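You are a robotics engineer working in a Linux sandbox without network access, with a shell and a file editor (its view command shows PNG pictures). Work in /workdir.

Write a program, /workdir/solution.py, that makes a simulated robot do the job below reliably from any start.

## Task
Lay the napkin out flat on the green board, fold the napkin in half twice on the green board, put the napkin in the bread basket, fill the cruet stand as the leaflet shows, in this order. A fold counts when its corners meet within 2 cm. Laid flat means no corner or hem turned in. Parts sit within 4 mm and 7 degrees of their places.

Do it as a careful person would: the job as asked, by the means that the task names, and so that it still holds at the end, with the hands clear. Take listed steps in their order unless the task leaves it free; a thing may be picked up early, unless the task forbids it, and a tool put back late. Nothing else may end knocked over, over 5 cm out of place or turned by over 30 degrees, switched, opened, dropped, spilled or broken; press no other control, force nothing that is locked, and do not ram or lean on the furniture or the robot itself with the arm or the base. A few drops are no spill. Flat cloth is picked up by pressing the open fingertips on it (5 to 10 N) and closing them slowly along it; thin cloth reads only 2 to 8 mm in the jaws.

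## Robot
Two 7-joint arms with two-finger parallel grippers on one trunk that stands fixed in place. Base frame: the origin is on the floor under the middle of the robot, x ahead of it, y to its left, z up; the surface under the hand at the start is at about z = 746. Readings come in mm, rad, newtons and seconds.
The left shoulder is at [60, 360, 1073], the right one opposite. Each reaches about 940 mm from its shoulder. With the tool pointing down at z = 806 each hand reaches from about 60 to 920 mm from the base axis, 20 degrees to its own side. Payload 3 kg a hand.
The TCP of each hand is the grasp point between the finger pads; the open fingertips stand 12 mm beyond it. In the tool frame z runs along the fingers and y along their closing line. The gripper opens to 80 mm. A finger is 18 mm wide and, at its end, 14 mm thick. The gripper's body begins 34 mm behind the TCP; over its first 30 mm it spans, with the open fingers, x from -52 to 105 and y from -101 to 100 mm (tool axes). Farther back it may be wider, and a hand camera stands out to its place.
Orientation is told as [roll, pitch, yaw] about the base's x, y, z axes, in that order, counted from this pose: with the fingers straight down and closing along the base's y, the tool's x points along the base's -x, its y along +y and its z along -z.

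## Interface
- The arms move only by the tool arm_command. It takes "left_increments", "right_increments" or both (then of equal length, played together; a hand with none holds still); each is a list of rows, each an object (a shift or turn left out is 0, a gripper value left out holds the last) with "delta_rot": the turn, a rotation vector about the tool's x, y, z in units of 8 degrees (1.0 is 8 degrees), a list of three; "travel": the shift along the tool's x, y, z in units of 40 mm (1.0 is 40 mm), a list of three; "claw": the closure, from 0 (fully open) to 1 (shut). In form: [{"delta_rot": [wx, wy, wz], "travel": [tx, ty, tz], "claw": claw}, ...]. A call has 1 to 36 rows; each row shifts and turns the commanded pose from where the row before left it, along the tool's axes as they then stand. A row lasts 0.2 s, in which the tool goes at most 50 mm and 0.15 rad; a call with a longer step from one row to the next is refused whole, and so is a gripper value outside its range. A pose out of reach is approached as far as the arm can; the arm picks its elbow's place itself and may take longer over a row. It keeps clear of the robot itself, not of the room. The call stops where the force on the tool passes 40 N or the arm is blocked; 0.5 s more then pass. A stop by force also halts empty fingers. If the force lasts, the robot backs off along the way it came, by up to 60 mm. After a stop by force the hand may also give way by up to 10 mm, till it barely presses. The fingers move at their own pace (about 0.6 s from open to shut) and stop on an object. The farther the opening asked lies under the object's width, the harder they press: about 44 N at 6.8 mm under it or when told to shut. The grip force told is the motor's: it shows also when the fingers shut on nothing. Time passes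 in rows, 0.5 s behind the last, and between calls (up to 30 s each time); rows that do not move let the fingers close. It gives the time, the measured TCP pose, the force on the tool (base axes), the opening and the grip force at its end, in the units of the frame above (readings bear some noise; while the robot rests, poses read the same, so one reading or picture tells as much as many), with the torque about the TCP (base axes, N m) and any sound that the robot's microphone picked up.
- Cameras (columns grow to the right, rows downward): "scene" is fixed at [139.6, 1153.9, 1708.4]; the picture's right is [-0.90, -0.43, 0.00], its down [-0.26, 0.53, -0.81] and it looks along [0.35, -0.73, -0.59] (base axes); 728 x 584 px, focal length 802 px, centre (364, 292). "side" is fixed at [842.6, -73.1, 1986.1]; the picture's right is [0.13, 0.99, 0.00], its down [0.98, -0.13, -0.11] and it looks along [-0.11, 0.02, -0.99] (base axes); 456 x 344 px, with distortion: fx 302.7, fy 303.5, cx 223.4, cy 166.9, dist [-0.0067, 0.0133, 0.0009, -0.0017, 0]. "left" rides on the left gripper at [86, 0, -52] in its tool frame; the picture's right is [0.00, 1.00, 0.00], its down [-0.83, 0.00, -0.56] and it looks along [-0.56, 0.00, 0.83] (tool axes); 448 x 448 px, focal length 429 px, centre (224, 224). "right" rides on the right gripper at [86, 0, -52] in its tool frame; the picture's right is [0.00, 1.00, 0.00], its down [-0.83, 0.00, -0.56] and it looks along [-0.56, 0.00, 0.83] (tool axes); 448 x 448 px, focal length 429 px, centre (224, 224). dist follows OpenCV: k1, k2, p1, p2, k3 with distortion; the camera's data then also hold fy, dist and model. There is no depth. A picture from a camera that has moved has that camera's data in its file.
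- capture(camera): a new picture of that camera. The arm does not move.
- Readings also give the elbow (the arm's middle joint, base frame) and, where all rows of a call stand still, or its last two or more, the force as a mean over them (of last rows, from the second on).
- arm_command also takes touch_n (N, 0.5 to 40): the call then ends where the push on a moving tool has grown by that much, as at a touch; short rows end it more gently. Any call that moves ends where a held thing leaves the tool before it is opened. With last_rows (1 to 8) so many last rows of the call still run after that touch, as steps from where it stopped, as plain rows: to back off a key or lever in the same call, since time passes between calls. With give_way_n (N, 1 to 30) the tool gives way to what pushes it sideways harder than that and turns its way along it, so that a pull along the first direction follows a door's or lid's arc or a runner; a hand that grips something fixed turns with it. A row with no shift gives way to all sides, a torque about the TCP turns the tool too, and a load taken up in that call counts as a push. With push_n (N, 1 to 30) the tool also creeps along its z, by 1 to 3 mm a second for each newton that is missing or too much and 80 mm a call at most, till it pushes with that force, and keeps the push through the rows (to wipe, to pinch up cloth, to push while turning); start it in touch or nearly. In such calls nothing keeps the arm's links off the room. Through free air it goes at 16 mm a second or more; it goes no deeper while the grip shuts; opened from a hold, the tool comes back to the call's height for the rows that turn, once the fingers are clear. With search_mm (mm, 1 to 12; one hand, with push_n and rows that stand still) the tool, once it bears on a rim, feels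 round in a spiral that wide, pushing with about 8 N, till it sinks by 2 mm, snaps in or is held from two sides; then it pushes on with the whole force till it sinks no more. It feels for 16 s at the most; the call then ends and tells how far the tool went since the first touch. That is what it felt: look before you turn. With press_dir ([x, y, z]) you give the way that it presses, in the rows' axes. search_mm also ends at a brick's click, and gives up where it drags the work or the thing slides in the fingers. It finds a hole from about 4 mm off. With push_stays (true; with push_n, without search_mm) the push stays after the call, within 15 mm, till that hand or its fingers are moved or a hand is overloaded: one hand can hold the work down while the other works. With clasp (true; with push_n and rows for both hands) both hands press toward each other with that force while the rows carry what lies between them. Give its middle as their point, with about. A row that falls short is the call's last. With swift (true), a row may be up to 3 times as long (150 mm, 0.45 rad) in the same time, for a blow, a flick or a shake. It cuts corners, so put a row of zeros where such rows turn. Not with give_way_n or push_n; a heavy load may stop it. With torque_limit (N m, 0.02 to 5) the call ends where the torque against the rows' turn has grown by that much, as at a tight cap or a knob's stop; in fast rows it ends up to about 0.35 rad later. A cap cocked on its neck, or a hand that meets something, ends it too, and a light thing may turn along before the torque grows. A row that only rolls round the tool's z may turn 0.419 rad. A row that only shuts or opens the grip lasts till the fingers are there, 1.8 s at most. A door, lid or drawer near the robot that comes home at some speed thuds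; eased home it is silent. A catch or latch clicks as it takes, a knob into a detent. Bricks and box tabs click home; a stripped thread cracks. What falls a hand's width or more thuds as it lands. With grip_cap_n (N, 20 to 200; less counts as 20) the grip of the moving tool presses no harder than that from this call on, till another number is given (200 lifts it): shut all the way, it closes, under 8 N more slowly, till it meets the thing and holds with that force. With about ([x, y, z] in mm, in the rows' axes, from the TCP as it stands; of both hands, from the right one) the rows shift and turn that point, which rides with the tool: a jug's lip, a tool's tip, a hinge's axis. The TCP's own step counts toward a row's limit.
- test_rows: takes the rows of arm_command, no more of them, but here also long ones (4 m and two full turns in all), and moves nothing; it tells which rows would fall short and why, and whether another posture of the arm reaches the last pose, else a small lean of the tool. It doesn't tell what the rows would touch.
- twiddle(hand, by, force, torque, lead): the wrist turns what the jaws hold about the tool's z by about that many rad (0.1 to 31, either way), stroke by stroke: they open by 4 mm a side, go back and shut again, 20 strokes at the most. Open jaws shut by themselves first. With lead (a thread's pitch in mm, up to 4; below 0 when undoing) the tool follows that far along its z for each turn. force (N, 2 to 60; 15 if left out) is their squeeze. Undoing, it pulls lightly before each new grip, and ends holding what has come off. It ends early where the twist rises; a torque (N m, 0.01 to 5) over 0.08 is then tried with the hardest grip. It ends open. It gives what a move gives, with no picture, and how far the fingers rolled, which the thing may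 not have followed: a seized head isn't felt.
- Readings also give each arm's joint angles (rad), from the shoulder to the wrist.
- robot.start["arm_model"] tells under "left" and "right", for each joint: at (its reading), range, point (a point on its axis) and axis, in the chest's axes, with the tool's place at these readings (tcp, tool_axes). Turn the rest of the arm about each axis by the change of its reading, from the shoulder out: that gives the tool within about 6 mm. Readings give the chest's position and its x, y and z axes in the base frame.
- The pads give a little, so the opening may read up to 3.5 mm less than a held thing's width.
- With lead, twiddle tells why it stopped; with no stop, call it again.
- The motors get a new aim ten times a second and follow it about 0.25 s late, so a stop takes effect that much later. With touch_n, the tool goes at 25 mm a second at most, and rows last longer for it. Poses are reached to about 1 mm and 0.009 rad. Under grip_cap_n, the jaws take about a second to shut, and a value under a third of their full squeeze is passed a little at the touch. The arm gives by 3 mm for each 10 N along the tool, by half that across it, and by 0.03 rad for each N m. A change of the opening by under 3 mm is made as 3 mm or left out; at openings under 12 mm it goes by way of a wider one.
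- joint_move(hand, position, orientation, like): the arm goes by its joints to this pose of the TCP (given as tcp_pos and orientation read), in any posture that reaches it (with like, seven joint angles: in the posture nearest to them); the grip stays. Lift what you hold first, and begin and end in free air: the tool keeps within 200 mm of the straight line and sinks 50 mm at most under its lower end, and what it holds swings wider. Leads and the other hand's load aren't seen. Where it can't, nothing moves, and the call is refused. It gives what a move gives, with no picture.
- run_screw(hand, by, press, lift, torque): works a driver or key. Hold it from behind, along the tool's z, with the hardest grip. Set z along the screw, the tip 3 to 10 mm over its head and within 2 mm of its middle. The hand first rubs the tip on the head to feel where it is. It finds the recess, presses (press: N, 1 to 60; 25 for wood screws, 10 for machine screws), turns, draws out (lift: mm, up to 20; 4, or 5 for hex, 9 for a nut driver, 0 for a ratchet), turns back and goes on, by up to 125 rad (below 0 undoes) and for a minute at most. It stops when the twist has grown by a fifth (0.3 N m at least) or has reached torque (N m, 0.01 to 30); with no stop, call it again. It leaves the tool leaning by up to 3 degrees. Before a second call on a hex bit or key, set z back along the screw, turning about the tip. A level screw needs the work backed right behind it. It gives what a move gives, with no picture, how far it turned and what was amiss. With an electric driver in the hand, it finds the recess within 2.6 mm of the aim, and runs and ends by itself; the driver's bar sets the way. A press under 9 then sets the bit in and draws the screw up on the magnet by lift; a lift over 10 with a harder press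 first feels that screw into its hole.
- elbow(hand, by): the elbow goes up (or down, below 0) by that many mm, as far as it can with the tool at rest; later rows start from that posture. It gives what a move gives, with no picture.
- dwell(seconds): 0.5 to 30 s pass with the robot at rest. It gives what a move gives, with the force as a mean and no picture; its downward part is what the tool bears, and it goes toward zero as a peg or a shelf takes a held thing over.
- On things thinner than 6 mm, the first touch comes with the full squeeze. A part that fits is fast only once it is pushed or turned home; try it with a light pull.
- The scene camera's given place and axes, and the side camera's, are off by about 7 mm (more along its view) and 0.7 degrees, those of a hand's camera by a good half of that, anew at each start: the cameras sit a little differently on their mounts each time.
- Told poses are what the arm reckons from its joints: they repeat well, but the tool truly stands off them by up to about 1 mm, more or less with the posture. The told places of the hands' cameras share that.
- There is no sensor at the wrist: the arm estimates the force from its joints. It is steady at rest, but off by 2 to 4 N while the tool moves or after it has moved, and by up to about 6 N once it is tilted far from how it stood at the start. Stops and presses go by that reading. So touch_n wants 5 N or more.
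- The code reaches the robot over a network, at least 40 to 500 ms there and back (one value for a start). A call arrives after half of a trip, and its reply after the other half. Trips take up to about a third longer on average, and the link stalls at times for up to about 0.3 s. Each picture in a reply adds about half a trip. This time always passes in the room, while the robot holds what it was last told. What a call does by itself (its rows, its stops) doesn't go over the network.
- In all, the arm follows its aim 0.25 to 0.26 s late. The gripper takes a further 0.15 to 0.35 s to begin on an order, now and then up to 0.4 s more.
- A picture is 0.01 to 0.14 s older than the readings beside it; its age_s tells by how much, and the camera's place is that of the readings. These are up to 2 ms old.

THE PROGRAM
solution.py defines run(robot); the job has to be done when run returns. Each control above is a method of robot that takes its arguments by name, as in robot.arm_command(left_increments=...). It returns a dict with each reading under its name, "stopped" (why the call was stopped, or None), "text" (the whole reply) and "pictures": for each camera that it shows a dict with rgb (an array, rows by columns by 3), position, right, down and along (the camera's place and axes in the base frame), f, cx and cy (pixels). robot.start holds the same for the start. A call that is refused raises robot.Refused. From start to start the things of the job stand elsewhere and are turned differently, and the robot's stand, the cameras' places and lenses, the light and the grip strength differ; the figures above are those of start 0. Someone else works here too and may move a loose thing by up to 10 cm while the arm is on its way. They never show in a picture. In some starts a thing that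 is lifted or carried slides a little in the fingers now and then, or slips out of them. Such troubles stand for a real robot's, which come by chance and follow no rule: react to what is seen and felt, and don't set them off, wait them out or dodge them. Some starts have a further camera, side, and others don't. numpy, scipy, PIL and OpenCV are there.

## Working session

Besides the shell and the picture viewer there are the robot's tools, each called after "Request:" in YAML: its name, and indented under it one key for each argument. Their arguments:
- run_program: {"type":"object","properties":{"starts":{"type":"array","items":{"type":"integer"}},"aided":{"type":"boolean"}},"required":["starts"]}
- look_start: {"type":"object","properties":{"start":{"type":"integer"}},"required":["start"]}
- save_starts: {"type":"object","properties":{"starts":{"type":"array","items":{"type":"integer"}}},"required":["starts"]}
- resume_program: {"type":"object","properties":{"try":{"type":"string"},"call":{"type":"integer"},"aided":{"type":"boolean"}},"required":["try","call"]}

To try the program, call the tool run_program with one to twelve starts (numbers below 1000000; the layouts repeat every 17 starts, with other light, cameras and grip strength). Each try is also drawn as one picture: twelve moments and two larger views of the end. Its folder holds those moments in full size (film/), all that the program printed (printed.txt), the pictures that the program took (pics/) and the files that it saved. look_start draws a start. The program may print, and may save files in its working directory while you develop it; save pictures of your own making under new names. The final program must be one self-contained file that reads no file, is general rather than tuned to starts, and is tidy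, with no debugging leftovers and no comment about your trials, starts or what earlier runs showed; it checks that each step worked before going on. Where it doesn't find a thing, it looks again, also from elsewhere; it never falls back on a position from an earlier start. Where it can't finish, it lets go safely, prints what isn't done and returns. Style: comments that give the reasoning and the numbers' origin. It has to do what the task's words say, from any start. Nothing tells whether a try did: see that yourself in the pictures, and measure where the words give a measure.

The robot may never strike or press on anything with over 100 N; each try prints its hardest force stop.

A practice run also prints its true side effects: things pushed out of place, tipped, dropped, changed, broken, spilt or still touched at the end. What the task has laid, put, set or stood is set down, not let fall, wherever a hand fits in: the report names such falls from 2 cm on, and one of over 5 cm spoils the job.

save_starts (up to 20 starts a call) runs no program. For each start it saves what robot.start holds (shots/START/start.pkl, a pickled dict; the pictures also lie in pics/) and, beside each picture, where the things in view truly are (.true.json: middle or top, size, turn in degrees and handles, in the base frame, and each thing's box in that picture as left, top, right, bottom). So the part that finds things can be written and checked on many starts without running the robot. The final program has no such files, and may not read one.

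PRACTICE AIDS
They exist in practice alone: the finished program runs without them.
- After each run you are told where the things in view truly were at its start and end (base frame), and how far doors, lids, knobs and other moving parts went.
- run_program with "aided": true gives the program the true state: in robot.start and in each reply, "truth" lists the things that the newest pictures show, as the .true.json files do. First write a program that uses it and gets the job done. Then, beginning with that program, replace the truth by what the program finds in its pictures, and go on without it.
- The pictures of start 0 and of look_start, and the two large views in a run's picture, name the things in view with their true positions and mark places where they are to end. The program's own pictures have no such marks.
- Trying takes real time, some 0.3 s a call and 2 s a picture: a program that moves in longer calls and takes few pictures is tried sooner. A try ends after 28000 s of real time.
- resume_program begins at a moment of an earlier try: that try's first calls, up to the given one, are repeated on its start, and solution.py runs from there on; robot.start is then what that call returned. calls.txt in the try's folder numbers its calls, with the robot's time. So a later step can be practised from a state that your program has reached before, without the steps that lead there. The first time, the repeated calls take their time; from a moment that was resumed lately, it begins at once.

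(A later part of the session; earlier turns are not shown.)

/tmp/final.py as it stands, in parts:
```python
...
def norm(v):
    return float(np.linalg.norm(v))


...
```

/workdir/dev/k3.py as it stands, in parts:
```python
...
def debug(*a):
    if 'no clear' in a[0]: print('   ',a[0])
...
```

```bash
cd /workdir; cat src/e_survey.py; cat src/b_camera.py
```

```text
# ----------------------------------------------------------------------------- board, table and cameras

BOARD_HALF = np.array([205.0, 210.0])       # the board measures 410 by 420 mm
BASKET_Z = TABLE_Z + 5                      # the floor of the bread basket


def enclosing_block(xy, top):
    """The smallest rectangle round some points, with its first axis the one nearer to the base's x."""
    centre, _, angle = cv2.minAreaRect(np.asarray(xy, np.float32))
    block = Block(centre, wrap(angle, 90), (0, 0), top)
    block.half = np.abs(block.local(xy)).max(0)
    return block


def find_basket(view):
    """The bread basket, 245 mm square and 40 mm high, is much browner than the table. None if it is not in full view."""
    plan = Plan(view, view.locate(view.centre, TABLE_Z), 300, TABLE_Z + 38)
    smooth = cv2.blur(plan.rgb, (3, 3))
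    logs = np.log(np.maximum(smooth, 0) + 12)
    brown = logs[..., 0] - logs[..., 2]
    table = np.percentile(brown[plan.seen & ~is_green(smooth)], 35)
    mask = (brown > table + 0.25) & (pinkness(smooth) < 0.1) & plan.seen
    mask = largest(opened(ndimage.binary_fill_holes(closed(opened(mask, 2), 3)), 8))
    if mask.sum() < 200 ** 2:
        return None
    box = enclosing_block(plan.xy[mask], TABLE_Z + 42)
    return Basket(box.centre, box.yaw, box.half, box.top) if np.abs(box.half - 122).max() < 12 else None


def board_in(views, around, half):
    """The rectangle round the largest green patch that the views show together, or None."""
    plans = [Plan(view, around, half, BOARD_Z) for view in views]
    green = np.any([is_green(cv2.blur(plan.rgb, (5, 5))) & plan.seen for plan in plans], 0)
    green = largest(opened(closed(green, 3), 28))
    return enclosing_block(plans[0].xy[green], BOARD_Z) if green.sum() > 150 ** 2 else None


def board_edges(view, board):
    """Pixels where the green ends, searched across the four sides of the expected board."""
    offsets = np.arange(-16, 16.1, 0.5)
    found = []
    for axis, sign in itertools.product((0, 1), (1, -1)):
        local = np.zeros((60, len(offsets), 2))
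        local[..., 1 - axis] = np.linspace(-0.94, 0.94, 60)[:, None] * board.half[1 - axis]
        local[..., axis] = sign * (board.half[axis] + offsets)
        points = on_level(board.world(local), BOARD_Z)
        colours = view.colours(points)
        for line, colour, shown in zip(points, colours, view.shows(points).all(1)):
            green = ndimage.uniform_filter1d(colour[:, 1] - colour[:, 0], 3)
            inside, beyond = np.median(green[:10]), np.median(green[-10:])
            if shown and is_green(colour[:10].mean(0)) and -0.02 < redness(colour[-10:].mean(0)) < 0.2:
                last = np.nonzero(green > (inside + beyond) / 2)[0][-1]
                if last < len(green) - 1:
                    part = (green[last] - (inside + beyond) / 2) / (green[last] - green[last + 1])
                    found.append((*view.project(line[last] + part * (line[last + 1] - line[last])), axis, sign))
    return np.reshape(found, (-1, 4))


def calibrate(views, board):
    """Fit the board and both cameras' mounts to the board's edges, seen by each hand from several sides."""
    def unpack(x):
        return {"left": x[:6], "right": x[6:12]}, Block(x[12:14], x[14], x[15:17], BOARD_Z)

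    def beyond(x):
        mounts, block = unpack(x)
        parts = []
        for (hand, view), points in zip(views, edges):
            view.correct(mounts[hand])
            axis, sign = points[:, 2].astype(int), points[:, 3]
            # The outline is the board's rounded top edge, or its foot where the camera sees that side.
            parts.append(np.minimum(*[sign * block.local(view.locate(points[:, :2], z))[np.arange(len(axis)), axis]
                                      for z in (BOARD_Z - 1, TABLE_Z + 1)]) - block.half[axis])
        return np.concatenate(parts)

    def misfit(x):
        # The mounts are off by some 3 mm (more along the view) and 0.3 degrees. The 50 or so points of an edge
        # share the arm's error of about 0.7 mm, so together they count as one measurement. The board's size
        # tells how far away the cameras are, unless it is plainly another board.
        size = x[15:17] - BOARD_HALF
        return np.r_[x[:12] / np.tile([3, 3, 7, 0.3, 0.3, 0.3], 2), weights * beyond(x) / 0.7 / math.sqrt(50),
                     size / 0.5 * (np.abs(board.half - BOARD_HALF).max() < 8)]

    x = np.r_[np.zeros(12), board.centre, board.yaw, board.half]
    for spread in (10, 3, 2):
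        edges = [board_edges(view, unpack(x)[1]) for _, view in views]
        weights = 1 / (1 + (beyond(x) / spread) ** 2)
        x = optimize.least_squares(misfit, x, x_scale="jac").x
    errors = np.abs(beyond(x))
    if len(errors) < 400 or np.median(errors) > 1.5:
        raise GiveUp("the board's edges do not fit a rectangle")
    return unpack(x)


class Worker(Planner):
    """The arms with their cameras, and what they have found out about the table."""

    def __init__(self, robot):
        super().__init__(robot)
        self.mounts = {hand: np.zeros(6) for hand in HANDS}
        self.board = self.basket = None
        self.table_edge = -BOARD_HALF[0] - 40      # along the board's first axis

    def surface(self, xy):
        if self.basket and self.basket.covers(xy):
            return BASKET_Z
        return BOARD_Z if self.board.covers(xy) else TABLE_Z

    def picture(self, hand):
        """The hand camera's view, without what the other arm covers."""
        view = View(self.robot.capture(camera=hand)["pictures"][hand], self.mounts[hand], self.width(hand))
        other = other_hand(hand)
        body, wrist = hand_points(self.at(other), BODY), wrist_centres(other, self.at(other))
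        ball = box_points((-60, 60), (-60, 60), (-60, 60), 120)
        for solid in (body[BODY[:, 2] > -125], np.vstack([body[BODY[:, 2] <= -125], wrist + ball]),
                      np.vstack([wrist + ball, self.now[other + "_elbow"] + ball])):
            view.hide(solid)
        return view

    def look(self, hand, target, distance, yaw, slant=0.0):
        """A picture of a point, from as near to the wished side as the arm gets. Empty hands only."""
        wishes = sorted(itertools.product((0, 20, -20, 45, -45, 90, -90), (0, 8, 16, 24, -8, -16), (1, 0.9, 1.15)),
                        key=lambda w: abs(w[0]) / 3 + abs(w[1]) + 100 * abs(w[2] - 1))
        poses = np.array([camera_pose(target, distance * far, yaw + turn, slant + more) for turn, more, far in wishes])
        poses = poses[reach_left(hand, poses) > 15]
        for p in poses[self.clearance(poses, 80) > 20][:4]:
            if not self.go({hand: p}, 80) or self.clearance(self.at(hand), 80) > 20 > norm(self.at(hand)[:3] - p[:3]) / 3:
                return self.picture(hand)
        raise GiveUp(f"the {hand} hand finds no place to look from")

    def find_board(self):
        """Roughly from the first pictures, then from above, searching the table if need be."""
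        self.obstacles = [Block((700, 0), 0, (450, 900), 900)]
        views = [View(picture, opening=80 if name in HANDS else None) for name, picture in self.robot.start["pictures"].items()]
        guess = board_in(views, (600, 0), 550)
        self.go({"left": REST["left"]})
        for spot in ([guess.centre] if guess else []) + [(600, 0), (600, 300), (600, -300)]:
            for _ in range(3):
                guess = board_in([self.look("right", on_level(spot, BOARD_Z) - [15, 0, 0], 520, 180)], spot, 400)
                if guess is None:
                    break
                if norm(guess.centre - spot) < 25:
                    return guess
                spot = guess.centre
        raise GiveUp("no green board is to be seen")

    def survey(self):
        self.board = self.find_board()
        self.keep_to_board()
        views = []
        for hand, side in (("right", 1), ("left", -1)):
            for local, distance, yaw, slant in (((-15, 0), 500, 180, 0), ((0, 0), 480, 100, 15), ((0, 0), 520, 15, 25),
                                                ((-165, -165), 240, 45, 15), ((-165, -165), 240, 150, 0)):
                with contextlib.suppress(GiveUp):
                    views.append((hand, self.look(hand, on_level(self.board.world(local), BOARD_Z), distance, yaw * side, slant)))
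            self.go({hand: REST[hand]})
        self.mounts, self.board = calibrate(views, self.board)
        self.keep_to_board()

    def keep_to_board(self):
        """Until they are found, bottles (140 mm) may stand anywhere left of the board, and low things right of it."""
        board = self.board
        self.obstacles = [Block(board.world((0, board.half[1] + 400)), board.yaw, (600, 400), TABLE_Z + 145), Leaflet(board),
                          self.basket or Block(board.world((0, -board.half[1] - 400)), board.yaw, (600, 400), TABLE_Z + 70)]

    def locate_basket(self):
        spots = [self.basket.centre] if self.basket else []
        for spot in [*spots, *self.board.world([(250, -360), (150, -360), (250, -260), (250, -450), (0, -360), (100, 0)])]:
            with contextlib.suppress(GiveUp):
                if basket := find_basket(self.look("right", on_level(spot, TABLE_Z + 20), 500, 170)):
                    debug("basket", basket.centre, basket.yaw, basket.half)
                    self.basket = basket
                    return self.keep_to_board()
        raise GiveUp("the bread basket is not to be seen")

    def feel_table_edge(self):
        """Touch the table's front with the shut fingers; the outer one stands 14 mm before the TCP."""
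        def spot(u, z):
            return pose(self.board.world((u, -60)), z, self.board.yaw + 90)
        for start in (self.table_edge - 34, self.table_edge - 70):
            if self.go({"right": spot(start, TABLE_Z + 50)}, 0) or self.move({"right": spot(start, TABLE_Z + 2)}, 5, touch_n=8):
                self.move({"right": spot(start, TABLE_Z + 50)}, 15)
                continue
            touched = self.move({"right": spot(-self.board.half[0] - 20, TABLE_Z + 2)}, 3, touch_n=6)
            edge = self.board.local(self.at("right"))[0] + 14
            debug("edge", edge, self.force("right"), touched)
            self.move({"right": [spot(edge - 24, TABLE_Z + 2), spot(edge - 24, TABLE_Z + 60)]}, 15)
            if touched:
                self.table_edge = edge
                return
        raise GiveUp("the table's front edge is not to be felt")


# ----------------------------------------------------------------------------- cameras

CAMERA_AT = np.array([86.0, 0.0, -52.0])    # on the hand, in tool axes
CAMERA_TILT = 34.3                          # degrees between its view and the fingers


def camera_pose(target, distance, yaw, slant=0.0):
    """The pose that sees a point from that far, from straight above or slanted forward by some degrees."""
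    p = pose((0, 0), 0, yaw, heading(yaw) * (slant - CAMERA_TILT))
    along = np.r_[heading(yaw) * math.sin(math.radians(slant)), -math.cos(math.radians(slant))]
    p[:3] = np.asarray(target, float) - along * distance - axes(p) @ CAMERA_AT
    return p


def on_level(xy, z):
    xy = np.asarray(xy, float)
    return np.concatenate([xy, np.broadcast_to(z, xy.shape[:-1])[..., None]], -1)


def sample(image, pixels):
    """Bilinear values of an image at an array of (column, row) places."""
    where = [pixels[..., 1], pixels[..., 0]]
    if image.ndim == 2:
        return ndimage.map_coordinates(image.astype(np.float32), where, order=1, mode="nearest")
    return np.stack([sample(image[..., k], pixels) for k in range(image.shape[2])], -1)


def redness(rgb):
    """About -0.2 on the board, 0.1 on the table and on white checks, 0.55 on red checks."""
    rgb = np.asarray(rgb, np.float32)
    return (rgb[..., 0] - rgb[..., 1]) / (rgb[..., 0] + rgb[..., 1] + 8)


def pinkness(rgb):
    """Free of shading and nearly of colour cast: -0.6 on the board, 0 on the table, 0.2 on pink and 0.9 on red checks."""
    return np.log(np.maximum(rgb, 0, dtype=np.float32) + 12) @ np.array([1, -2, 1], np.float32)


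def is_green(rgb):
    """The board's green; the oil is a yellow green with as much red in it as green."""
    rgb = np.asarray(rgb, np.float32)
    return (redness(rgb) < -0.09) & (rgb[..., 2] > 0.4 * rgb[..., 1]) & (rgb[..., 2] < 0.97 * rgb[..., 1])


def disc(radius):
    size = 2 * round(radius) + 1
    return cv2.getStructuringElement(cv2.MORPH_ELLIPSE, (size, size))


def opened(mask, radius):
    return cv2.morphologyEx(mask.astype(np.uint8), cv2.MORPH_OPEN, disc(radius)) > 0


def closed(mask, radius):
    return cv2.morphologyEx(mask.astype(np.uint8), cv2.MORPH_CLOSE, disc(radius)) > 0


def grown(mask, radius):
    return cv2.dilate(mask.astype(np.uint8), disc(radius)) > 0


def largest(mask):
    labels, count = ndimage.label(mask)
    return labels == 1 + np.argmax(np.bincount(labels.ravel())[1:]) if count else mask


class View:
    """A picture with its pinhole camera. `seen` leaves out what the hand's own fingers cover."""

    def __init__(self, picture, mount=np.zeros(6), opening=None):
        self.rgb = np.asarray(picture["rgb"])
        self.focal = picture["f"]
        self.centre = np.array([picture["cx"], picture["cy"]]) - 0.5
        self.told_position = np.array(picture["position"], float)
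        self.told_frame = np.column_stack([picture[k] for k in ("right", "down", "along")])
        self.correct(mount)
        self.seen = np.ones(self.rgb.shape[:2], bool)
        if opening is not None:
            # The fingertips are about 100 mm from the lens and show below row 335 of 448.
            rows, columns = np.indices(self.seen.shape)
            aside = np.abs(columns - self.centre[0]) / self.focal * 100 - opening / 2
            self.seen = (rows < 0.72 * len(rows)) | (aside < -12) | (aside > 30)

    def correct(self, mount):
        """Apply the mount's error: a shift (mm) and a turn (degrees), both in the camera's own axes."""
        self.position = self.told_position + self.told_frame @ mount[:3]
        self.frame = self.told_frame @ Rotation.from_rotvec(mount[3:], degrees=True).as_matrix()

    def project(self, points):
        local = (np.asarray(points, float) - self.position) @ self.frame
        return local[..., :2] / np.maximum(local[..., 2:], 1e-3) * self.focal + self.centre

    def rays(self, pixels):
        flat = (np.asarray(pixels, float) - self.centre) / self.focal
        return np.concatenate([flat, np.ones_like(flat[..., :1])], -1) @ self.frame.T

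    def locate(self, pixels, z):
        """Where the pixels' rays meet a level."""
        rays = self.rays(pixels)
        return (self.position + rays * ((z - self.position[2]) / np.minimum(rays[..., 2:], -1e-3)))[..., :2]

    def shows(self, points):
        pixels = np.round(self.project(points)).astype(int)
        inner = np.clip(pixels, 1, np.array(self.seen.shape[::-1]) - 2)
        return (inner == pixels).all(-1) & self.seen[inner[..., 1], inner[..., 0]]

    def hide(self, points):
        """Leave out what a solid with these corner points covers."""
        points = np.asarray(points, float)
        depth = (points - self.position) @ self.frame[:, 2] - 30
        ahead, behind = points[depth > 0], points[depth <= 0]
        if not len(ahead):
            return
        # What reaches behind the lens is cut off just before it.
        part = (depth[depth > 0, None] / (depth[depth > 0, None] - depth[depth <= 0]))[..., None]
        points = np.vstack([ahead, (ahead[:, None] + part * (behind - ahead[:, None])).reshape(-1, 3)])
        cover = np.zeros(self.seen.shape, np.uint8)
        cv2.fillConvexPoly(cover, cv2.convexHull(self.project(points).round().astype(np.int32)), 1)
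        self.seen = self.seen & ~grown(cover, 2)

    def colours(self, points):
        return sample(self.rgb, self.project(points))


class Plan:
    """One level of a view, redrawn from straight above: columns along x, rows along y, `scale` pixels a mm."""

    def __init__(self, view, centre, half, z, scale=1.0):
        self.view, self.origin, self.scale = view, np.subtract(centre, half), scale
        rows, columns = np.indices((round(2 * half * scale),) * 2)
        self.xy = self.origin + np.stack([columns, rows], -1) / scale
        points = on_level(self.xy, z)
        self.rgb = cv2.remap(view.rgb, view.project(points).astype(np.float32), None, cv2.INTER_CUBIC,
                             borderMode=cv2.BORDER_REPLICATE).astype(np.float32)
        self.seen = view.shows(points)

    def at(self, image, xy):
        return sample(image, (np.asarray(xy, float) - self.origin) * self.scale)
```

```bash
cd /workdir; cat src/d_room.py; cat dev/r2.py; cat dev/w1.py; cat dev/w3.py; cat dev/exp.sh; cat dev/k7.py
```

```text
# ----------------------------------------------------------------------------- obstacles and paths

BOARD_Z = 746.0             # the top of the board, as the task gives it
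TABLE_Z = BOARD_Z - 6       # the board is 6 mm thick
REST = {"left": pose((360, 500), 1090), "right": pose((360, -500), 1090)}
ELBOW_UP = [0.0, 0.0, 0.0, 2.1, 0.0, 1.06, 0.0]     # joint angles of an arm that lies in one upright plane


def rotation(degrees):
    return np.column_stack([heading(degrees), heading(degrees + 90)])


def outside(*excess):
    """Signed distance from a solid, given by how far each of its bounds is passed."""
    return np.sqrt(sum(np.maximum(e, 0) ** 2 for e in excess)) + np.minimum(np.maximum.reduce(excess), 0)


class Block:
    """An upright box that stands on the table."""

    def __init__(self, centre, yaw, half, top):
        self.centre, self.yaw, self.half, self.top = np.array(centre, float), yaw, np.array(half, float), top

    def local(self, points):
        return (np.asarray(points, float)[..., :2] - self.centre) @ rotation(self.yaw)

    def world(self, local):
        return self.centre + np.asarray(local, float) @ rotation(self.yaw).T

    def covers(self, xy, margin=0.0):
        return np.all(np.abs(self.local(xy)) < self.half + margin, -1)

    def corners(self):
        return self.world(self.half * [[1, 1], [-1, 1], [-1, -1], [1, -1]])

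    def distance(self, points):
        beyond = np.abs(self.local(points)) - self.half
        return outside(beyond[..., 0], beyond[..., 1], points[..., 2] - self.top)


class Basket(Block):
    """An open box with walls 15 mm thick."""

    def distance(self, points):
        beyond = (np.abs(self.local(points)) - self.half).max(-1)
        return outside(beyond, -15 - beyond, points[..., 2] - self.top)


class Post:
    """An upright cylinder that stands on the table."""

    def __init__(self, centre, radius, top):
        self.centre, self.radius, self.top = np.array(centre, float), radius, top

    def distance(self, points):
        return outside(np.linalg.norm(points[..., :2] - self.centre, axis=-1) - self.radius, points[..., 2] - self.top)


class Leaflet:
    """The leaflet, 265 mm high, leans back by 27 degrees from its foot. It stands behind the board's left half."""

    def __init__(self, board, gap=0.0, turn=0.0):
        self.foot = Block(board.world((board.half[0] + gap, 310)), board.yaw + turn, (0, 0), TABLE_Z)

    def distance(self, points):
        ahead, aside = np.moveaxis(self.foot.local(points), -1, 0)
        face = (points[..., 2] - TABLE_Z) * math.sin(0.45) - ahead * math.cos(0.45)
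        return outside(face, -350 - aside, points[..., 2] - (TABLE_Z + 270))


class Planner(Arms):
    """Arms that find their way round what stands on the table, and round each other."""

    def __init__(self, robot):
        super().__init__(robot)
        self.obstacles = []
        self.load = np.zeros((0, 3))    # outline of what is carried, in the tool's axes
        self.held = set()               # the hands that hold the cloth

    def clearance(self, poses, opening, obstacles=None):
        """The least gap between the hand and the room, for each pose. Fingertips may touch the table."""
        points = hand_points(poses, np.vstack([BODY, self.load, finger_points(opening)]))
        gap = points[..., :len(BODY) + len(self.load), 2].min(-1) - BOARD_Z
        for obstacle in self.obstacles if obstacles is None else obstacles:
            gap = np.minimum(gap, obstacle.distance(points).min(-1))
        return gap

    def passable(self, paths, opening, start=None):
        tracks = {}
        for hand in HANDS:
            path = np.vstack([(start or self.aim)[hand], *paths.get(hand, [])])
            tracks[hand] = blend(path, np.linspace(0, len(path) - 1, 43))
            if hand in paths:
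                gap = self.clearance(tracks[hand], max(opening or 0, self.width(hand)))
                reach = reach_left(hand, tracks[hand])
                if gap.min() < min(15, gap[0] - 1, gap[-1] - 1) or reach.min() < min(5, reach[0] - 1, reach[-1] - 1):
                    return False
        gap = [gap_between_arms(*pair) for pair in zip(tracks["left"][::3], tracks["right"][::3])]
        return min(gap) >= min(20, gap[0] - 1, max(gap[-1] - 1, 0))

    def route(self, goals, opening):
        """The lowest clear way to the goals: straight, in a bow round the shoulder, or up, across and down."""
        ways = [{hand: [goal] for hand, goal in goals.items()}]
        for near in (0.5, 0.8, 0.2):
            ways.append({h: [self.aim[h] + (goal - self.aim[h]) * near + [130, 0, 0, 0, 0, 0], goal] for h, goal in goals.items()})
        # The high ways are drawn in toward the rest if the reach is short.
        for pull, height in itertools.product((0.0, 0.12, 0.3), (850, 920, 990, 1060, 1130)):
            ways.append({})
            for hand, goal in goals.items():
                ends = [raised(p, max(0.0, height - p[2])) for p in (self.aim[hand], goal)]
                for end in ends:
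                    end[:2] += pull * (REST[hand][:2] - end[:2])
                ways[-1][hand] = ends + [goal]
        return next((way for way in ways if self.passable(way, opening)), None)

    def lift_elbow(self, hand):
        """The elbow wanders aside as the tool turns, into the other arm's way. Joints 2 and 3 tell how far."""
        joints = self.now[hand + "_joint angles"]
        if abs(math.sin(joints[1]) * math.sin(joints[2])) > 0.17:
            self.now = self.robot.elbow(hand=hand, by=300)

    def wound_up(self, hand):
        """Passing the upright, the upper arm may wind round by half a turn, and so may the forearm while the wrist is straight.

        Either brings joints near their ends. It is put right once the hand is empty."""
        _, _, upper_arm, _, forearm, wrist, _ = self.now[hand + "_joint angles"]
        empty = hand not in self.held and not len(self.load)
        return empty and (abs(upper_arm) > 1.3 or abs(forearm) > 2.75 or wrist < -0.25)

    def unwind(self, hand):
        """A move by the joints strays from its line, so it is made only high above everything."""
        for goal in (self.aim[hand], REST[hand]):
            if self.wound_up(hand) and goal[2] > 1080:
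                if way := self.route({hand: goal}, None):
                    self.move(way)
                if self.at(hand)[2] < 1000:
                    self.move({hand: raised(self.aim[hand], 1060 - self.aim[hand][2])}, 25)
                if self.at(hand)[2] > 1000 and gap_between_arms(self.at("left"), self.at("right")) > 30:
                    with contextlib.suppress(self.robot.Refused):
                        angles = Rotation.from_matrix(axes(goal) @ TOOL_DOWN).as_euler("xyz")
                        self.now = self.robot.joint_move(hand=hand, position=goal[:3].tolist(), orientation=angles.tolist(), like=ELBOW_UP)
                        self.aim[hand] = goal.copy()
                debug("unwind", hand, goal, self.now[hand + "_joint angles"], self.at(hand) - goal)

    def go(self, goals, opening=None, step=45.0):
        """Travel through free air. An empty hand that is in the way goes to its rest first."""
        for _ in range(2):
            for hand in goals:
                self.unwind(hand)
            way = self.route(goals, opening)
            for hand in sorted(set(HANDS) - set(self.held), key=lambda h: (h in goals, h)):
                if way is None and (aside := self.route({hand: REST[hand]}, None)) and not self.move(aside, step):
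                    way = self.route(goals, opening)
            stopped = "no clear way" if way is None else self.move(way, step, opening)
            if not any(map(self.wound_up, goals)):
                break
        for hand in goals:
            self.lift_elbow(hand)
        return stopped
PICS=[]
def watch(A,C,folding):
    """After every station of a fold: both hands' pictures and the truth."""
    move=A.move
    def shot(tag):
        for h in HANDS:
            r=ROBOT[0].capture(camera=h); im=r['pictures'][h]['rgb'][...,::-1].copy(); cv2.putText(im,tag,(4,20),0,.7,(0,255,255),2)
            cv2.imwrite('m%02d%s.png'%(len(PICS),h[0]),im)
        PICS.append(tag); t=truth(r,'napkin'); debug(' @',len(PICS)-1,tag,A.at('left')[[0,2]],A.at('right')[[0,2]],t and np.array(t['own_corners']))
    def moved(paths,*a,**k):
        if not folding[0] or len(paths)<2: return move(paths,*a,**k)
        n=len(np.atleast_2d(paths['left']))
        if n==1 or len(a)>1: r=move(paths,*a,**k); shot('one'); return r
        first=4 if n>5 else n
        for i,j in [(0,first)]+[(i,i+1) for i in range(first,n)]:
            if r:=move({h:p[i:j] for h,p in paths.items()},*a,**k): return r
            shot('%d/%d'%(j,n))
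    A.move=moved
    scoop=C.scoop
    def scoop2(*a):
        r=scoop(*a); folding[0]=True; return r
    C.scoop=scoop2; over=C.fold_over
    def over2(*a):
        over(*a); folding[0]=False
    C.fold_over=over2
def run(robot):
    robot,A=known(robot,START); C=Folder(A); C.place=A.board.world((-95,-30)); N=C.see(); watch(A,C,[False])
    far_left,near_left,near_right,far_right=unbent(N.quad,(334,334)); far={'left':far_left,'right':far_right}
    C.fold_over(N,{'left':near_left,'right':near_right},far,1)
    M=C.see()
    if is_folded(M,np.array([334,N.sides()[3],334,N.sides()[3]])): debug(C.fold(M,2) is not None)
    print('\n'.join(l[:130] for l in LOG if l.split()[0] not in('scoop','slide','true','opened','stroked')))
START=103
LIMIT=1150
class Late(Exception): pass
def run(robot):
    robot=Logged(robot,0); ROBOT.append(robot); A=Worker(robot); old=A.picture; limit=[LIMIT]
    def picture(h):
        if A.now['time']>limit[0]: raise Late()
        return old(h)
    A.picture=picture
    A.survey(); debug('MOUNTS',{h:m for h,m in A.mounts.items()},A.board.centre,A.board.yaw)
    A.locate_basket(); A.feel_table_edge(); C=Folder(A)
    pickle.dump((A.mounts,A.board.centre,A.board.yaw,A.basket.centre,A.basket.yaw,A.table_edge),open('cal.pkl','wb'))
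    try:
        C.fold_and_serve(); debug('SERVED',A.now['time'],'#%d'%robot.n)
    except (GiveUp,Late) as e:
        debug('GIVEUP',repr(e)); return
    limit[0]=1350
    try:
        Cruets(A).fill(); debug('FILLED',A.now['time'])
    except (GiveUp,Late) as e: debug('GIVEUP',repr(e)); return
    withdraw(A); debug('END',truly())
LIMIT=470
class Late(Exception): pass
def run(robot):
    robot,A=known(robot); C=Folder(A); old=C.see; scan=C.scan
    def see():
        N=old()
        if A.now['time']>LIMIT+60*(N.area<0.55*SIDE**2 and N.dents()[1]<12): raise Late()
        return N
    def scan2(h):
        if A.now['time']>LIMIT: raise Late()
        return scan(h)
    C.see=see; C.scan=scan2
    try: C.fold_and_serve(); debug('SERVED',A.now['time'])
    except (GiveUp,Late) as e: debug('GIVEUP',repr(e))
#!/bin/bash
# usage: dev/exp.sh file.py  -> solution.py = sources + debug helpers + experiment
cd /workdir; cat src/[a-y]_*.py dev/dbg.py "$@" > solution.py; python3 -m py_compile solution.py
import glob,re,sys
for d in sorted(sum([glob.glob('runs/%s_*'%r) for r in sys.argv[1:]],[])):
    L=open(d+'/debug.txt').read().split('\n')
    for i,l in enumerate(L):
        if l.startswith('moved'):
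            sc=next(x for x in L[i::-1] if x.startswith('scoop')); hem=next(x for x in L[i::-1] if x.startswith('hem ['))
            w=re.search(r'\[(\S+) (\S+)\] \[(\S+) (\S+)\]',sc); m=re.findall(r'-?[\d.]+',l); lay=2 if float(w[3])+float(w[4])<-7 else 1
            z=sorted(map(float,re.findall(r'-?[\d.]+',L[i+1])[2::3]))[2:] if 'true' in L[i+1] else ''
            res=''; nxt=''
            for x in L[i+1:i+14]:
                if x.startswith('folded?'): res=x[8:]
                if x.startswith('  snap') and not nxt:
                    import numpy as np
                    c=np.array(re.findall(r'-?[\d.]+',x[x.index('[['):]),float)[:12].reshape(4,3); D=np.linalg.norm(c[:,None]-c,axis=-1)
                    nxt='%.0f'%(D.max() if lay==2 else np.sort(D,1)[:,1].max())
                if x.startswith('t '): break
            print(d[5:].replace('start',''),'L%d'%lay,re.match(r'hem (\[.*?\])',hem)[1],'w',w[1],w[2],'mv',m[0],m[2],'z',z,'err',nxt,'uneven',res.split()[-1] if res else '')
```

```bash
cd /workdir; ls runs | tail -5; for r in runs/104* runs/105*; do echo == $r; cat $r/printed.txt | cut -c1-260 | tail -40; done
```

```text
103_start111
103_start112
103_start113
104_start103
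105_start103
== runs/104_start103
  snap 1 #3 0.98 [[337 117 731] [668 118 748] [667 -217 747] [333 -211 734]] 750
moved {left:[-9.1 -3.3] right:[2.25 -0.08]} {left:15.2 right:14.6} {left:[669 117] right:[670 -216]}
  true [[593 114 814] [660 117 748] [659 -217 747] [604 -207 821]]
  opened [[663 116 753] [664 118 748] [688 -215 747] [691 -209 747]]
  snap 2 #23 0.51 [[663 116 753] [664 118 748] [688 -215 747] [691 -209 747]] 757
folded? [1.96 0.14] [-0.31 2.08] [2.27 1.94 4.4 1.58] 2.71 0.13
ok True [0.53 22.7]
== runs/105_start103
  snap 1 #3 0.98 [[337 117 731] [668 118 748] [667 -217 747] [333 -211 734]] 750
 @ 0 4/7 [493 899] [495 901] [[491 115 905] [660 116 748] [659 -217 747] [495 -206 912]]
 @ 1 5/7 [536 870] [537 871] [[532 115 876] [660 116 748] [659 -217 747] [537 -206 883]]
 @ 2 6/7 [572 836] [573 837] [[570 115 842] [660 116 748] [659 -217 747] [574 -206 849]]
 @ 3 7/7 [602 808] [602 810] [[595 114 813] [660 116 748] [659 -217 747] [603 -206 821]]
moved {left:[-9.2 -3.4] right:[2.03 -0.84]} {left:14.6 right:14.6} {left:[669 117] right:[669 -216]}
 @ 4 one [638 772] [656 773] [[638 113 778] [664 118 749] [682 -216 747] [662 -206 783]]
 @ 5 one [654 772] [672 774] [[665 117 753] [667 119 748] [687 -215 747] [690 -209 747]]
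 @ 6 3/3 [663 771] [681 774] [[665 117 753] [667 119 748] [687 -215 747] [690 -209 747]]
 @ 7 one [663 822] [681 823] [[665 117 753] [667 119 748] [687 -215 747] [690 -209 747]]
  snap 2 #42 0.51 [[665 117 753] [667 119 748] [687 -215 747] [690 -209 747]] 758
folded? [1.14 0.76] [-0.83 2.38] [2.02 1.73 5.4 1.50] 3.0 0.15
hem [-316 -149] [-11.9 125] 86 shown [-316 -149]
  snap 3 #52 0.49 [[337 84 745] [338 87 741] [668 79 747] [662 83 747]] 757
hem [17.2 14.0] [-260 12.5] -1.12 shown [15.5 15.1]
  snap 4 #60 0.50 [[332 79 736] [335 82 733] [664 70 747] [658 74 747]] 757
hem [21.7 20.4] [-266 9.2] -0.45 shown [13.0 18.2]
 @ 8 4/7 [489 895] [489 896] [[489 76 901] [489 73 899] [659 62 747] [653 66 747]]
 @ 9 5/7 [528 866] [528 868] [[528 76 872] [528 73 871] [659 62 747] [653 66 747]]
 @ 10 6/7 [564 834] [563 835] [[563 75 840] [563 72 839] [659 62 747] [653 66 747]]
 @ 11 7/7 [593 808] [592 808] [[592 74 814] [591 71 812] [660 62 747] [653 66 747]]
moved {left:[-5.1 -11.3] right:[-2.62 2.24]} {left:20.6 right:19.5} {left:[664 74] right:[662 -98]}
 @ 12 one [627 773] [630 773] [[629 69 778] [628 66 778] [660 65 747] [654 69 749]]
 @ 13 one [644 773] [647 774] [[660 71 748] [654 70 750] [664 66 747] [657 69 747]]
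 @ 14 3/3 [652 775] [654 776] [[660 71 748] [654 70 750] [664 66 747] [657 69 747]]
 @ 15 one [651 821] [655 826] [[660 71 748] [655 70 750] [664 66 747] [658 69 747]]
  snap 5 #101 0.26 [[660 71 748] [655 70 750] [664 66 747] [658 69 747]] 770
folded? [2.18 5.0] [5.4 4.9] [3.9 4.2 3.6 6.3] 1.45 0.47
beyond [2.57 14.6]
True
```

```bash
cd /workdir; cat > dev/k9.py <<'EOF'
import glob,re,sys,numpy as np
def cs(x):
    return np.array(re.findall(r'-?[\d.]+',x[x.index('[['):]),float)[:12].reshape(4,3)
for d in sorted(sum([glob.glob('runs/%s_*'%r) for r in sys.argv[1:]],[])):
    try: L=open(d+'/debug.txt').read().split('\n')
    except OSError: continue
    for i,l in enumerate(L):
        if not l.startswith('moved'): continue
        try:
            sc=next(x for x in L[i::-1] if x.startswith('scoop')); before=cs(next(x for x in L[i::-1] if x.startswith('  snap')))
            w=re.search(r'\[(\S+) (\S+)\] \[(\S+) (\S+)\]',sc); m=re.findall(r'-?[\d.]+',l); lay=2 if np.sort(np.linalg.norm(before[:,None]-before,axis=-1),1)[:,1].max()<80 else 1
            mid=cs(L[i+1]); far=np.argsort(-before[:,0])[:2]; far=far[np.argsort(-before[far,1])]; near=[k for k in np.argsort(-before[:,1]) if k not in far]
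            j=next(k for k in range(i,i+16) if L[k].startswith('  snap')); c=cs(L[j])
            res=next((x[8:] for x in L[j:j+4] if x.startswith('folded?')),''); 
            D=np.linalg.norm(c[:,None]-c,axis=-1)
            print(d[5:].replace('start',''),'L%d'%lay,'w',w[1],w[2],'mv',m[0],m[2],'true',(mid-before)[far,0].astype(int),'e',(c[near]-c[far])[:,:2].astype(int).ravel(),'err %.0f'%(D.max() if lay==2 else np.sort(D,1)[:,1].max()),'|',res)
        except Exception as e: pass
EOF
python dev/k9.py 098 099 100 101 102 103 | cut -c1-170
```

```text
099_68 L1 w 1.80 1.80 mv 3.7 -2.76 true [ 2 -1] e [-1  0  1 -1] err 2 | [0.57 -0.20] [-1.48 4.3] [5.4 0.40 2.44 4.4] 1.93 0.20
099_68 L2 w 2.20 2.90 mv 0.50 -1.31 true [-4 -4] e [ 5 -6 11 -6] err 13 | [-1.60 4.4] [2.74 2.06] [5.0 1.50 3.0 1.75] 1.18 0.13
099_69 L1 w 1.70 1.70 mv -0.01 -0.91 true [ 4 -2] e [-7  7  3  1] err 10 | [-0.71 1.07] [4.4 3.4] [6.5 2.52 5.4 2.40] 2.05 0.22
099_69 L2 w 3.6 2.20 mv -5.9 -2.35 true [-6 -6] e [-49  -3 -34  -5] err 52 | [-16.1 -16.8] [5.3 -1.06] [4.0 3.1 1.70 0.62] 1.04 8.8
099_70 L1 w 2.20 1.70 mv -2.17 -2.58 true [-10  -4] e [-18 -28 -25   4] err 47 | [-18.4 -13.5] [2.49 0.68] [0.53 0.62 0.98 1.89] 1.03 1.82
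099_73 L1 w 12.5 2.00 mv -7.2 -0.39 true [-8 -3] e [ 34 -14   7  -7] err 37 | [19.3 -10.1] [-0.37 14.7] [14.2 0.98 2.06 0.83] 4.0 0.25
099_78 L1 w 1.80 1.80 mv -2.97 0.80 true [2 0] e [-7  1  8 24] err 29 | [3.2 -10.4] [5.8 -4.0] [1.87 8.0 3.6 1.65] 3.3 0.54
099_80 L1 w 1.80 1.80 mv 0.53 0.82 true [0 0] e [ 0 -1  5 -1] err 6 | [1.89 -0.18] [6.2 5.7] [1.60 2.48 2.65 1.11] 1.12 0.12
099_80 L2 w 2.10 2.10 mv -1.33 1.17 true [-1 -1] e [ 2 -2 -1  1] err 7 | [1.39 -3.00] [1.77 -0.88] [1.61 2.58 1.58 1.03] 1.23 0.18
099_81 L1 w 1.80 2.00 mv -0.47 -2.29 true [-2 -9] e [-1  4 10 15] err 21 | [3.8 -2.26] [-2.57 5.1] [2.81 2.61 1.10 10.8] 1.85 0.15
099_81 L2 w 2.40 2.20 mv 3.2 -6.6 true [-1 -1] e [ 1  6  1 16] err 25 | [2.91 3.0] [0.46 1.59] [2.43 3.8 3.3 1.85] 1.30 0.39
099_84 L1 w 1.80 1.80 mv 0.43 -0.15 true [3 0] e [-5  3  6  0] err 10 | [-0.72 -1.69] [1.81 -1.18] [0.55 3.3 2.40 1.43] 1.91 0.17
099_84 L2 w 2.40 2.20 mv -0.28 2.12 true [-2 -2] e [-10   3   3   5] err 20 | [3.1 0.45] [3.2 4.0] [4.1 2.79 2.30 0.73] 0.97 0.14
100_60 L1 w 1.80 1.80 mv 1.10 3.7 true [-1  4] e [-1  4 -2  1] err 4 | [3.4 0.54] [6.6 4.5] [0.44 3.5 2.46 2.83] 1.33 0.13
100_60 L2 w 2.60 2.20 mv -0.55 -5.5 true [-4 -4] e [-1  3 13  7] err 15 | [1.68 -4.3] [-0.49 -2.12] [2.48 1.66 0.97 9.8] 3.0 5.9
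100_68 L1 w 1.60 1.80 mv 0.55 1.52 true [ 1 -3] e [-7  1 15  8] err 18 | [-0.69 -1.60] [8.5 2.85] [1.30 5.1 0.59 3.0] 2.59 0.20
100_68 L2 w 2.50 2.20 mv -1.62 -2.71 true [0 0] e [-1 -3  1  7] err 17 | [5.6 -1.34] [3.8 3.9] [7.4 2.82 3.8 1.99] 1.66 0.24
100_69 L1 w 1.70 1.70 mv 0.22 0.11 true [0 1] e [6 2 5 1] err 6 | [0.40 1.04] [5.6 -2.29] [1.61 4.6 4.0 0.85] 1.37 0.17
100_69 L2 w 2.20 2.20 mv -5.2 -0.50 true [-4 -5] e [29  1  0  9] err 29 | [14.9 5.9] [1.29 -1.56] [3.7 1.83 1.38 3.2] 2.72 1.03
100_73 L1 w 2.00 2.00 mv 0.18 0.85 true [-1  3] e [ 4  0  1 -1] err 6 | [3.1 -0.82] [4.8 -0.83] [3.2 3.6 1.28 1.91] 1.47 0.14
100_73 L2 w 2.30 2.70 mv -4.6 -1.24 true [-4 -4] e [14  3 -8  6] err 22 | [2.42 -3.6] [-1.06 2.25] [3.3 1.04 0.55 7.7] 1.48 3.2
100_75 L1 w 2.00 2.00 mv -4.1 0.69 true [0 2] e [ 3  7 -6  8] err 16 | [1.52 -2.14] [0.08 -0.54] [0.41 1.51 5.3 0.46] 2.73 0.13
100_76 L1 w 2.00 1.80 mv -1.45 2.41 true [0 2] e [-4  0  0 -2] err 5 | [-1.02 1.41] [3.1 -2.10] [1.18 3.0 3.1 1.12] 1.16 0.12
100_76 L2 w 3.0 2.20 mv -2.68 -0.32 true [0 0] e [-3  0  2 -2] err 4 | 
100_78 L1 w 1.80 1.80 mv 0.72 0.25 true [3 0] e [-5  7  3  3] err 9 | [-3.0 2.08] [7.1 2.75] [2.18 2.77 2.98 4.9] 1.40 0.23
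100_78 L2 w 2.80 2.00 mv -2.45 -2.26 true [-3 -2] e [-14   8   4   2] err 22 | [5.8 -0.18] [-0.21 1.30] [6.0 1.07 1.59 4.6] 2.28 0.72
100_79 L1 w 1.60 1.60 mv 0.40 -2.06 true [ 3 -3] e [ 3  2 12  3] err 14 | [1.67 1.00] [7.7 -3.0] [0.18 5.6 1.01 0.90] 2.59 0.19
100_79 L2 w 2.50 1.90 mv -1.22 -3.1 true [-14  -8] e [31 -7  2 13] err 32 | [15.1 1.56] [1.01 -0.72] [9.1 3.7 4.7 0.72] 1.50 0.75
100_80 L1 w 1.80 1.80 mv 0.43 -3.8 true [1 0] e [  4   0   9 -14] err 17 | [0.49 -0.41] [0.13 0.92] [1.40 1.95 2.27 2.03] 1.16 0.11
100_80 L2 w 2.30 3.1 mv -3.4 0.74 true [-3 -2] e [ 8  0 21 10] err 27 | [1.48 -1.78] [1.72 0.41] [4.2 1.72 1.89 1.31] 1.11 0.14
101_54 L1 w 1.80 1.90 mv -1.48 -1.41 true [ 0 -6] e [ 1  6 24  9] err 26 | [-4.8 3.0] [0.17 2.68] [0.99 0.54 3.9 7.0] 2.34 0.21
101_54 L2 w 2.40 2.40 mv 5.7 -4.0 true [-1 -1] e [  8  -3 -16  25] err 30 | [0.92 0.21] [-1.91 7.3] [4.8 5.0 3.3 0.88] 1.42 1.37
101_60 L1 w 1.80 1.80 mv 1.45 1.04 true [0 2] e [15 10 -1 -1] err 24 | [3.7 -1.92] [2.55 -3.6] [4.7 5.3 2.92 0.69] 1.45 0.21
101_60 L2 w 2.60 2.60 mv -0.85 -2.20 true [-1 -2] e [  1   1 -11  -3] err 20 | [2.29 -2.04] [0.13 -1.24] [3.5 1.35 2.06 0.82] 1.05 0.16
101_69 L1 w 1.70 2.00 mv -2.55 -6.6 true [-1 -7] e [-3  1 12 12] err 17 | [0.08 1.54] [0.73 0.00] [2.10 3.2 5.9 5.9] 2.43 0.16
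101_69 L2 w 3.1 2.20 mv -0.60 -1.95 true [-1 -1] e [17 -2 15  6] err 27 | [12.6 -22.1] [1.86 5.8] [11.3 2.10 1.45 0.60] 2.42 7.3
101_72 L1 w 1.70 1.70 mv 0.78 -5.8 true [ 7 -6] e [-7  4 24  4] err 24 | [-6.0 3.2] [7.1 2.59] [0.63 2.63 0.56 3.1] 2.49 0.19
101_72 L2 w 2.30 2.30 mv -0.48 -0.02 true [1 0] e [-6 -3  1 16] err 24 | [4.7 1.95] [-2.09 0.97] [5.1 3.6 2.36 2.59] 2.42 0.21
101_73 L1 w 2.00 2.00 mv -0.72 0.66 true [1 0] e [-3 -3 -1 -4] err 13 | [0.31 -0.07] [4.9 3.1] [1.00 1.64 2.35 1.78] 1.16 0.12
101_73 L2 w 3.1 2.30 mv -2.62 -0.58 true [-3 -4] e [ 11 -13  12 -11] err 21 | [-0.16 -3.8] [1.38 3.7] [9.1 0.90 1.70 0.71] 1.22 0.19
101_75 L1 w 2.00 2.00 mv 1.54 -7.4 true [ 4 -3] e [ 3  3 23  6] err 24 | [-0.05 0.19] [4.6 -2.42] [0.68 3.9 1.04 3.3] 2.35 0.17
101_75 L1 w 2.00 2.00 mv -2.42 -1.11 true [ 5 -2] e [-13  -7   2  -1] err 15 | [-1.96 4.4] [4.4 3.6] [0.76 5.4 3.4 4.8] 2.16 0.14
101_75 L2 w 2.30 2.30 mv -1.01 -3.9 true [-2 -2] e [11  4 13 -1] err 14 | 
101_76 L1 w 1.60 1.70 mv -1.51 -0.35 true [0 1] e [ 1  0 -2  0] err 2 | [-0.03 -0.33] [0.37 -1.84] [2.04 3.6 3.5 1.85] 2.08 0.13
101_76 L2 w 2.50 2.40 mv -2.09 -2.62 true [1 1] e [13 -9  7 -5] err 16 | [4.1 -0.96] [-0.24 3.1] [9.0 0.85 1.46 1.08] 1.29 0.26
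101_79 L1 w 1.90 1.60 mv 1.34 -0.04 true [0 0] e [1 0 3 6] err 7 | [-0.56 2.03] [4.2 2.82] [4.0 1.85 3.1 2.04] 0.92 0.13
101_79 L2 w 2.50 2.50 mv -2.67 -0.48 true [ 0 -1] e [ 4 -7  5 -3] err 9 | 
101_80 L1 w 1.80 1.80 mv 2.63 -9.8 true [ 3 -2] e [-6  1  4 -1] err 6 | [-3.1 4.6] [-0.04 -1.90] [0.82 2.55 6.6 3.9] 2.90 0.19
101_80 L2 w 3.1 2.60 mv -0.84 -5.1 true [-3 -3] e [ 8  3 12  5] err 13 | 
101_81 L1 w 1.80 1.80 mv 1.99 -0.36 true [0 0] e [ 4  3 -1  3] err 5 | [-0.12 2.11] [3.3 2.27] [0.67 2.89 5.0 2.75] 1.78 0.15
101_81 L2 w 3.0 2.40 mv -0.60 -4.1 true [-4 -4] e [23  0  8  3] err 26 | [10.4 -0.93] [-0.99 -1.18] [3.4 3.1 1.22 1.15] 1.95 0.58
102_100 L1 w 1.70 1.70 mv 1.55 1.03 true [0 0] e [ 2 -2 -5 -2] err 8 | [-1.80 0.55] [2.94 -0.85] [1.11 1.86 2.70 1.82] 1.45 0.23
102_100 L2 w 2.20 2.50 mv 0.56 0.72 true [0 1] e [ 5 -5 -7  0] err 10 | [7.1 -1.01] [2.67 1.36] [5.2 0.78 3.5 0.37] 1.22 0.26
102_86 L1 w 1.70 1.70 mv -0.34 -0.07 true [0 2] e [ 2 -2  0  5] err 5 | [1.65 1.91] [-0.57 -4.3] [3.3 3.4 4.9 0.92] 1.79 0.12
102_91 L1 w 1.80 1.80 mv 0.14 -1.25 true [ 4 -1] e [-1  1  0 -5] err 5 | [1.41 3.3] [1.05 -3.6] [2.57 3.3 2.66 2.60] 1.13 0.15
102_91 L2 w 2.90 2.20 mv -0.97 -2.10 true [-3 -3] e [ 5  6 18  3] err 18 | [3.5 4.9] [0.80 1.98] [2.44 2.41 0.81 7.0] 1.26 0.13
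102_96 L1 w 1.70 1.70 mv 0.93 0.61 true [ 2 -2] e [1 1 9 3] err 9 | [1.17 -5.9] [2.13 1.19] [0.32 4.6 2.38 4.6] 1.73 0.18
102_98 L1 w 1.70 1.70 mv -0.89 -0.39 true [1 0] e [1 3 5 3] err 7 | [-1.75 1.09] [3.3 -1.67] [1.01 0.63 3.6 0.61] 1.35 0.14
103_102 L1 w 1.60 1.60 mv -0.53 -2.27 true [0 1] e [ 0  0 -7 -6] err 9 | [1.56 -0.05] [3.9 5.8] [2.43 2.74 3.8 3.6] 2.68 0.16
103_102 L2 w 2.40 2.00 mv -2.51 0.73 true [ 0 -1] e [-18   6  -1   6] err 26 | [0.39 -2.87] [0.34 1.60] [4.5 1.62 2.85 1.82] 1.83 4.0
103_103 L1 w 2.00 1.80 mv -8.7 -8.1 true [-7 -8] e [-79   4 -38   9] err 79 | [-16.3 -14.2] [4.1 -0.49] [4.0 1.47 3.1 2.58] 1.51 9.7
103_103 L1 w 1.80 2.20 mv 0.56 -14.3 true [  2 -16] e [ 4  7 30 16] err 36 | [-11.1 23.3] [2.64 10.8] [3.1 0.43 0.70 16.0] 5.1 0.45
103_103 L1 w 2.20 2.00 mv -11.0 -9.7 true [-9 -9] e [ 12 -12 -54  26] err 60 | [-16.2 -17.3] [7.6 -2.44] [3.6 0.51 5.6 0.64] 1.91 7.1
103_104 L1 w 2.20 2.50 mv 0.85 -8.6 true [-6 -7] e [17 -3 22  6] err 23 | [-2.56 1.80] [7.5 -2.07] [1.09 1.37 1.15 4.1] 1.33 0.21
103_104 L1 w 1.70 2.00 mv 1.50 0.81 true [2 2] e [5 7 2 3] err 11 | [2.40 2.34] [3.9 0.83] [2.67 2.23 3.4 0.82] 1.58 0.13
103_105 L1 w 1.70 1.70 mv 2.26 0.56 true [ 1 -1] e [-1 -1  5 -1] err 6 | [1.78 -1.03] [5.7 2.47] [0.60 3.6 2.16 0.67] 1.51 0.12
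103_105 L2 w 2.50 2.20 mv -4.7 -1.92 true [-5 -5] e [-79   1  16 -11] err 96 | [2.80 -0.44] [1.41 0.29] [9.9 2.05 1.80 15.7] 3.3 7.1
103_105 L1 w 1.70 1.70 mv 0.44 2.88 true [0 1] e [ 6  2 -2  2] err 6 | [-0.79 -1.80] [3.5 5.6] [2.49 2.46 5.5 2.96] 2.19 0.15
103_105 L2 w 2.80 2.50 mv -3.3 -1.61 true [-3 -2] e [18 -2 -7 -5] err 30 | [2.96 -2.06] [1.37 3.5] [3.4 0.41 0.77 3.5] 2.88 6.7
103_106 L1 w 1.90 2.50 mv -1.61 -9.3 true [ 1 -9] e [-2  3 18 14] err 23 | [1.87 -10.5] [5.4 4.1] [2.87 4.9 2.31 10.7] 5.3 8.1
103_106 L1 w 1.90 1.90 mv -1.90 1.98 true [-8 -2] e [23 -4 13  0] err 23 | [4.5 -1.99] [2.71 -7.1] [2.96 1.19 0.53 2.08] 1.49 0.34
103_106 L2 w 1.90 3.1 mv -11.7 -0.64 true [-13 -12] e [  25   -1  -79 -154] err 197 | [14.9 -4.2] [2.46 6.6] [5.3 4.6 2.98 7.2] 2.94 7.1
103_107 L1 w 1.80 1.80 mv -0.35 0.33 true [0 0] e [-4  7 16  2] err 16 | [-2.59 3.5] [-4.0 -0.59] [2.22 4.6 11.9 2.70] 2.11 7.4
103_107 L1 w 1.80 1.80 mv -8.9 0.54 true [-11  -1] e [20  2 22 -1] err 22 | [2.42 4.8] [-1.67 4.5] [2.71 0.49 7.7 3.3] 1.38 0.29
103_108 L1 w 1.70 1.70 mv -1.94 -1.35 true [0 1] e [-2 -2 -3 -4] err 5 | [1.37 -2.03] [3.9 1.55] [0.08 1.87 2.18 0.81] 1.63 0.13
103_108 L2 w 2.70 2.40 mv -3.3 -6.4 true [-4 -3] e [-79   1  14  -5] err 96 | [2.57 -0.89] [2.22 -1.51] [5.9 1.66 2.02 12.5] 1.44 9.6
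103_108 L1 w 2.00 1.70 mv -0.81 -1.64 true [-2 -1] e [  3  -1   4 -11] err 12 | [2.20 1.81] [7.8 -1.11] [0.96 3.5 1.33 3.2] 1.95 0.16
103_110 L1 w 2.20 1.90 mv -10.7 1.16 true [-7  2] e [ 8 -2 -1  0] err 8 | [-2.52 1.60] [0.19 0.81] [3.3 1.02 1.86 1.56] 1.19 0.19
103_110 L2 w 2.40 2.20 mv -10.8 -7.9 true [-8 -9] e [-52   8 -69   3] err 70 | [-16.6 -15.1] [1.72 1.61] [5.4 2.64 2.20 2.14] 2.43 7.1
103_110 L1 w 1.90 1.60 mv -5.8 -0.50 true [-4  0] e [18 -4  2 -2] err 18 | [-1.19 0.19] [1.77 5.4] [8.5 1.16 0.76 3.7] 1.29 0.24
103_110 L2 w 2.40 2.40 mv -16.1 -12.8 true [-12 -12] e [ 34  -6  33 -27] err 43 | [18.3 7.6] [3.9 7.2] [7.0 6.2 3.0 0.70] 1.46 0.27
103_111 L1 w 1.70 1.70 mv 3.7 0.02 true [0 0] e [-1  0  4  1] err 4 | [-0.19 3.5] [6.3 -0.25] [2.85 2.46 4.9 2.17] 1.79 0.13
103_111 L2 w 2.70 2.00 mv -0.71 -1.25 true [-3 -3] e [-4 -6  3 -6] err 9 | [4.5 -1.85] [0.35 3.3] [3.8 3.1 1.79 2.94] 1.21 0.17
103_112 L1 w 1.70 1.70 mv 2.92 -0.05 true [0 0] e [0 7 7 1] err 7 | [-0.10 1.34] [3.3 5.9] [3.2 3.1 4.1 1.44] 2.73 0.20
103_112 L2 w 2.30 2.30 mv -2.98 0.79 true [0 0] e [-4 -5  2  6] err 9 | [-2.05 2.21] [2.78 -0.91] [0.42 1.91 3.5 1.89] 1.37 0.18
103_113 L1 w 1.80 1.80 mv 0.13 2.20 true [0 1] e [-1 -2 -4 -1] err 4 | [4.3 2.21] [6.9 0.11] [1.89 3.6 2.91 2.13] 1.26 0.12
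103_113 L2 w 2.10 1.90 mv 0.85 -0.02 true [0 0] e [-7  1  1  2] err 9 | [0.22 -0.66] [0.04 -4.5] [1.10 1.93 2.51 1.55] 0.87 0.16
```

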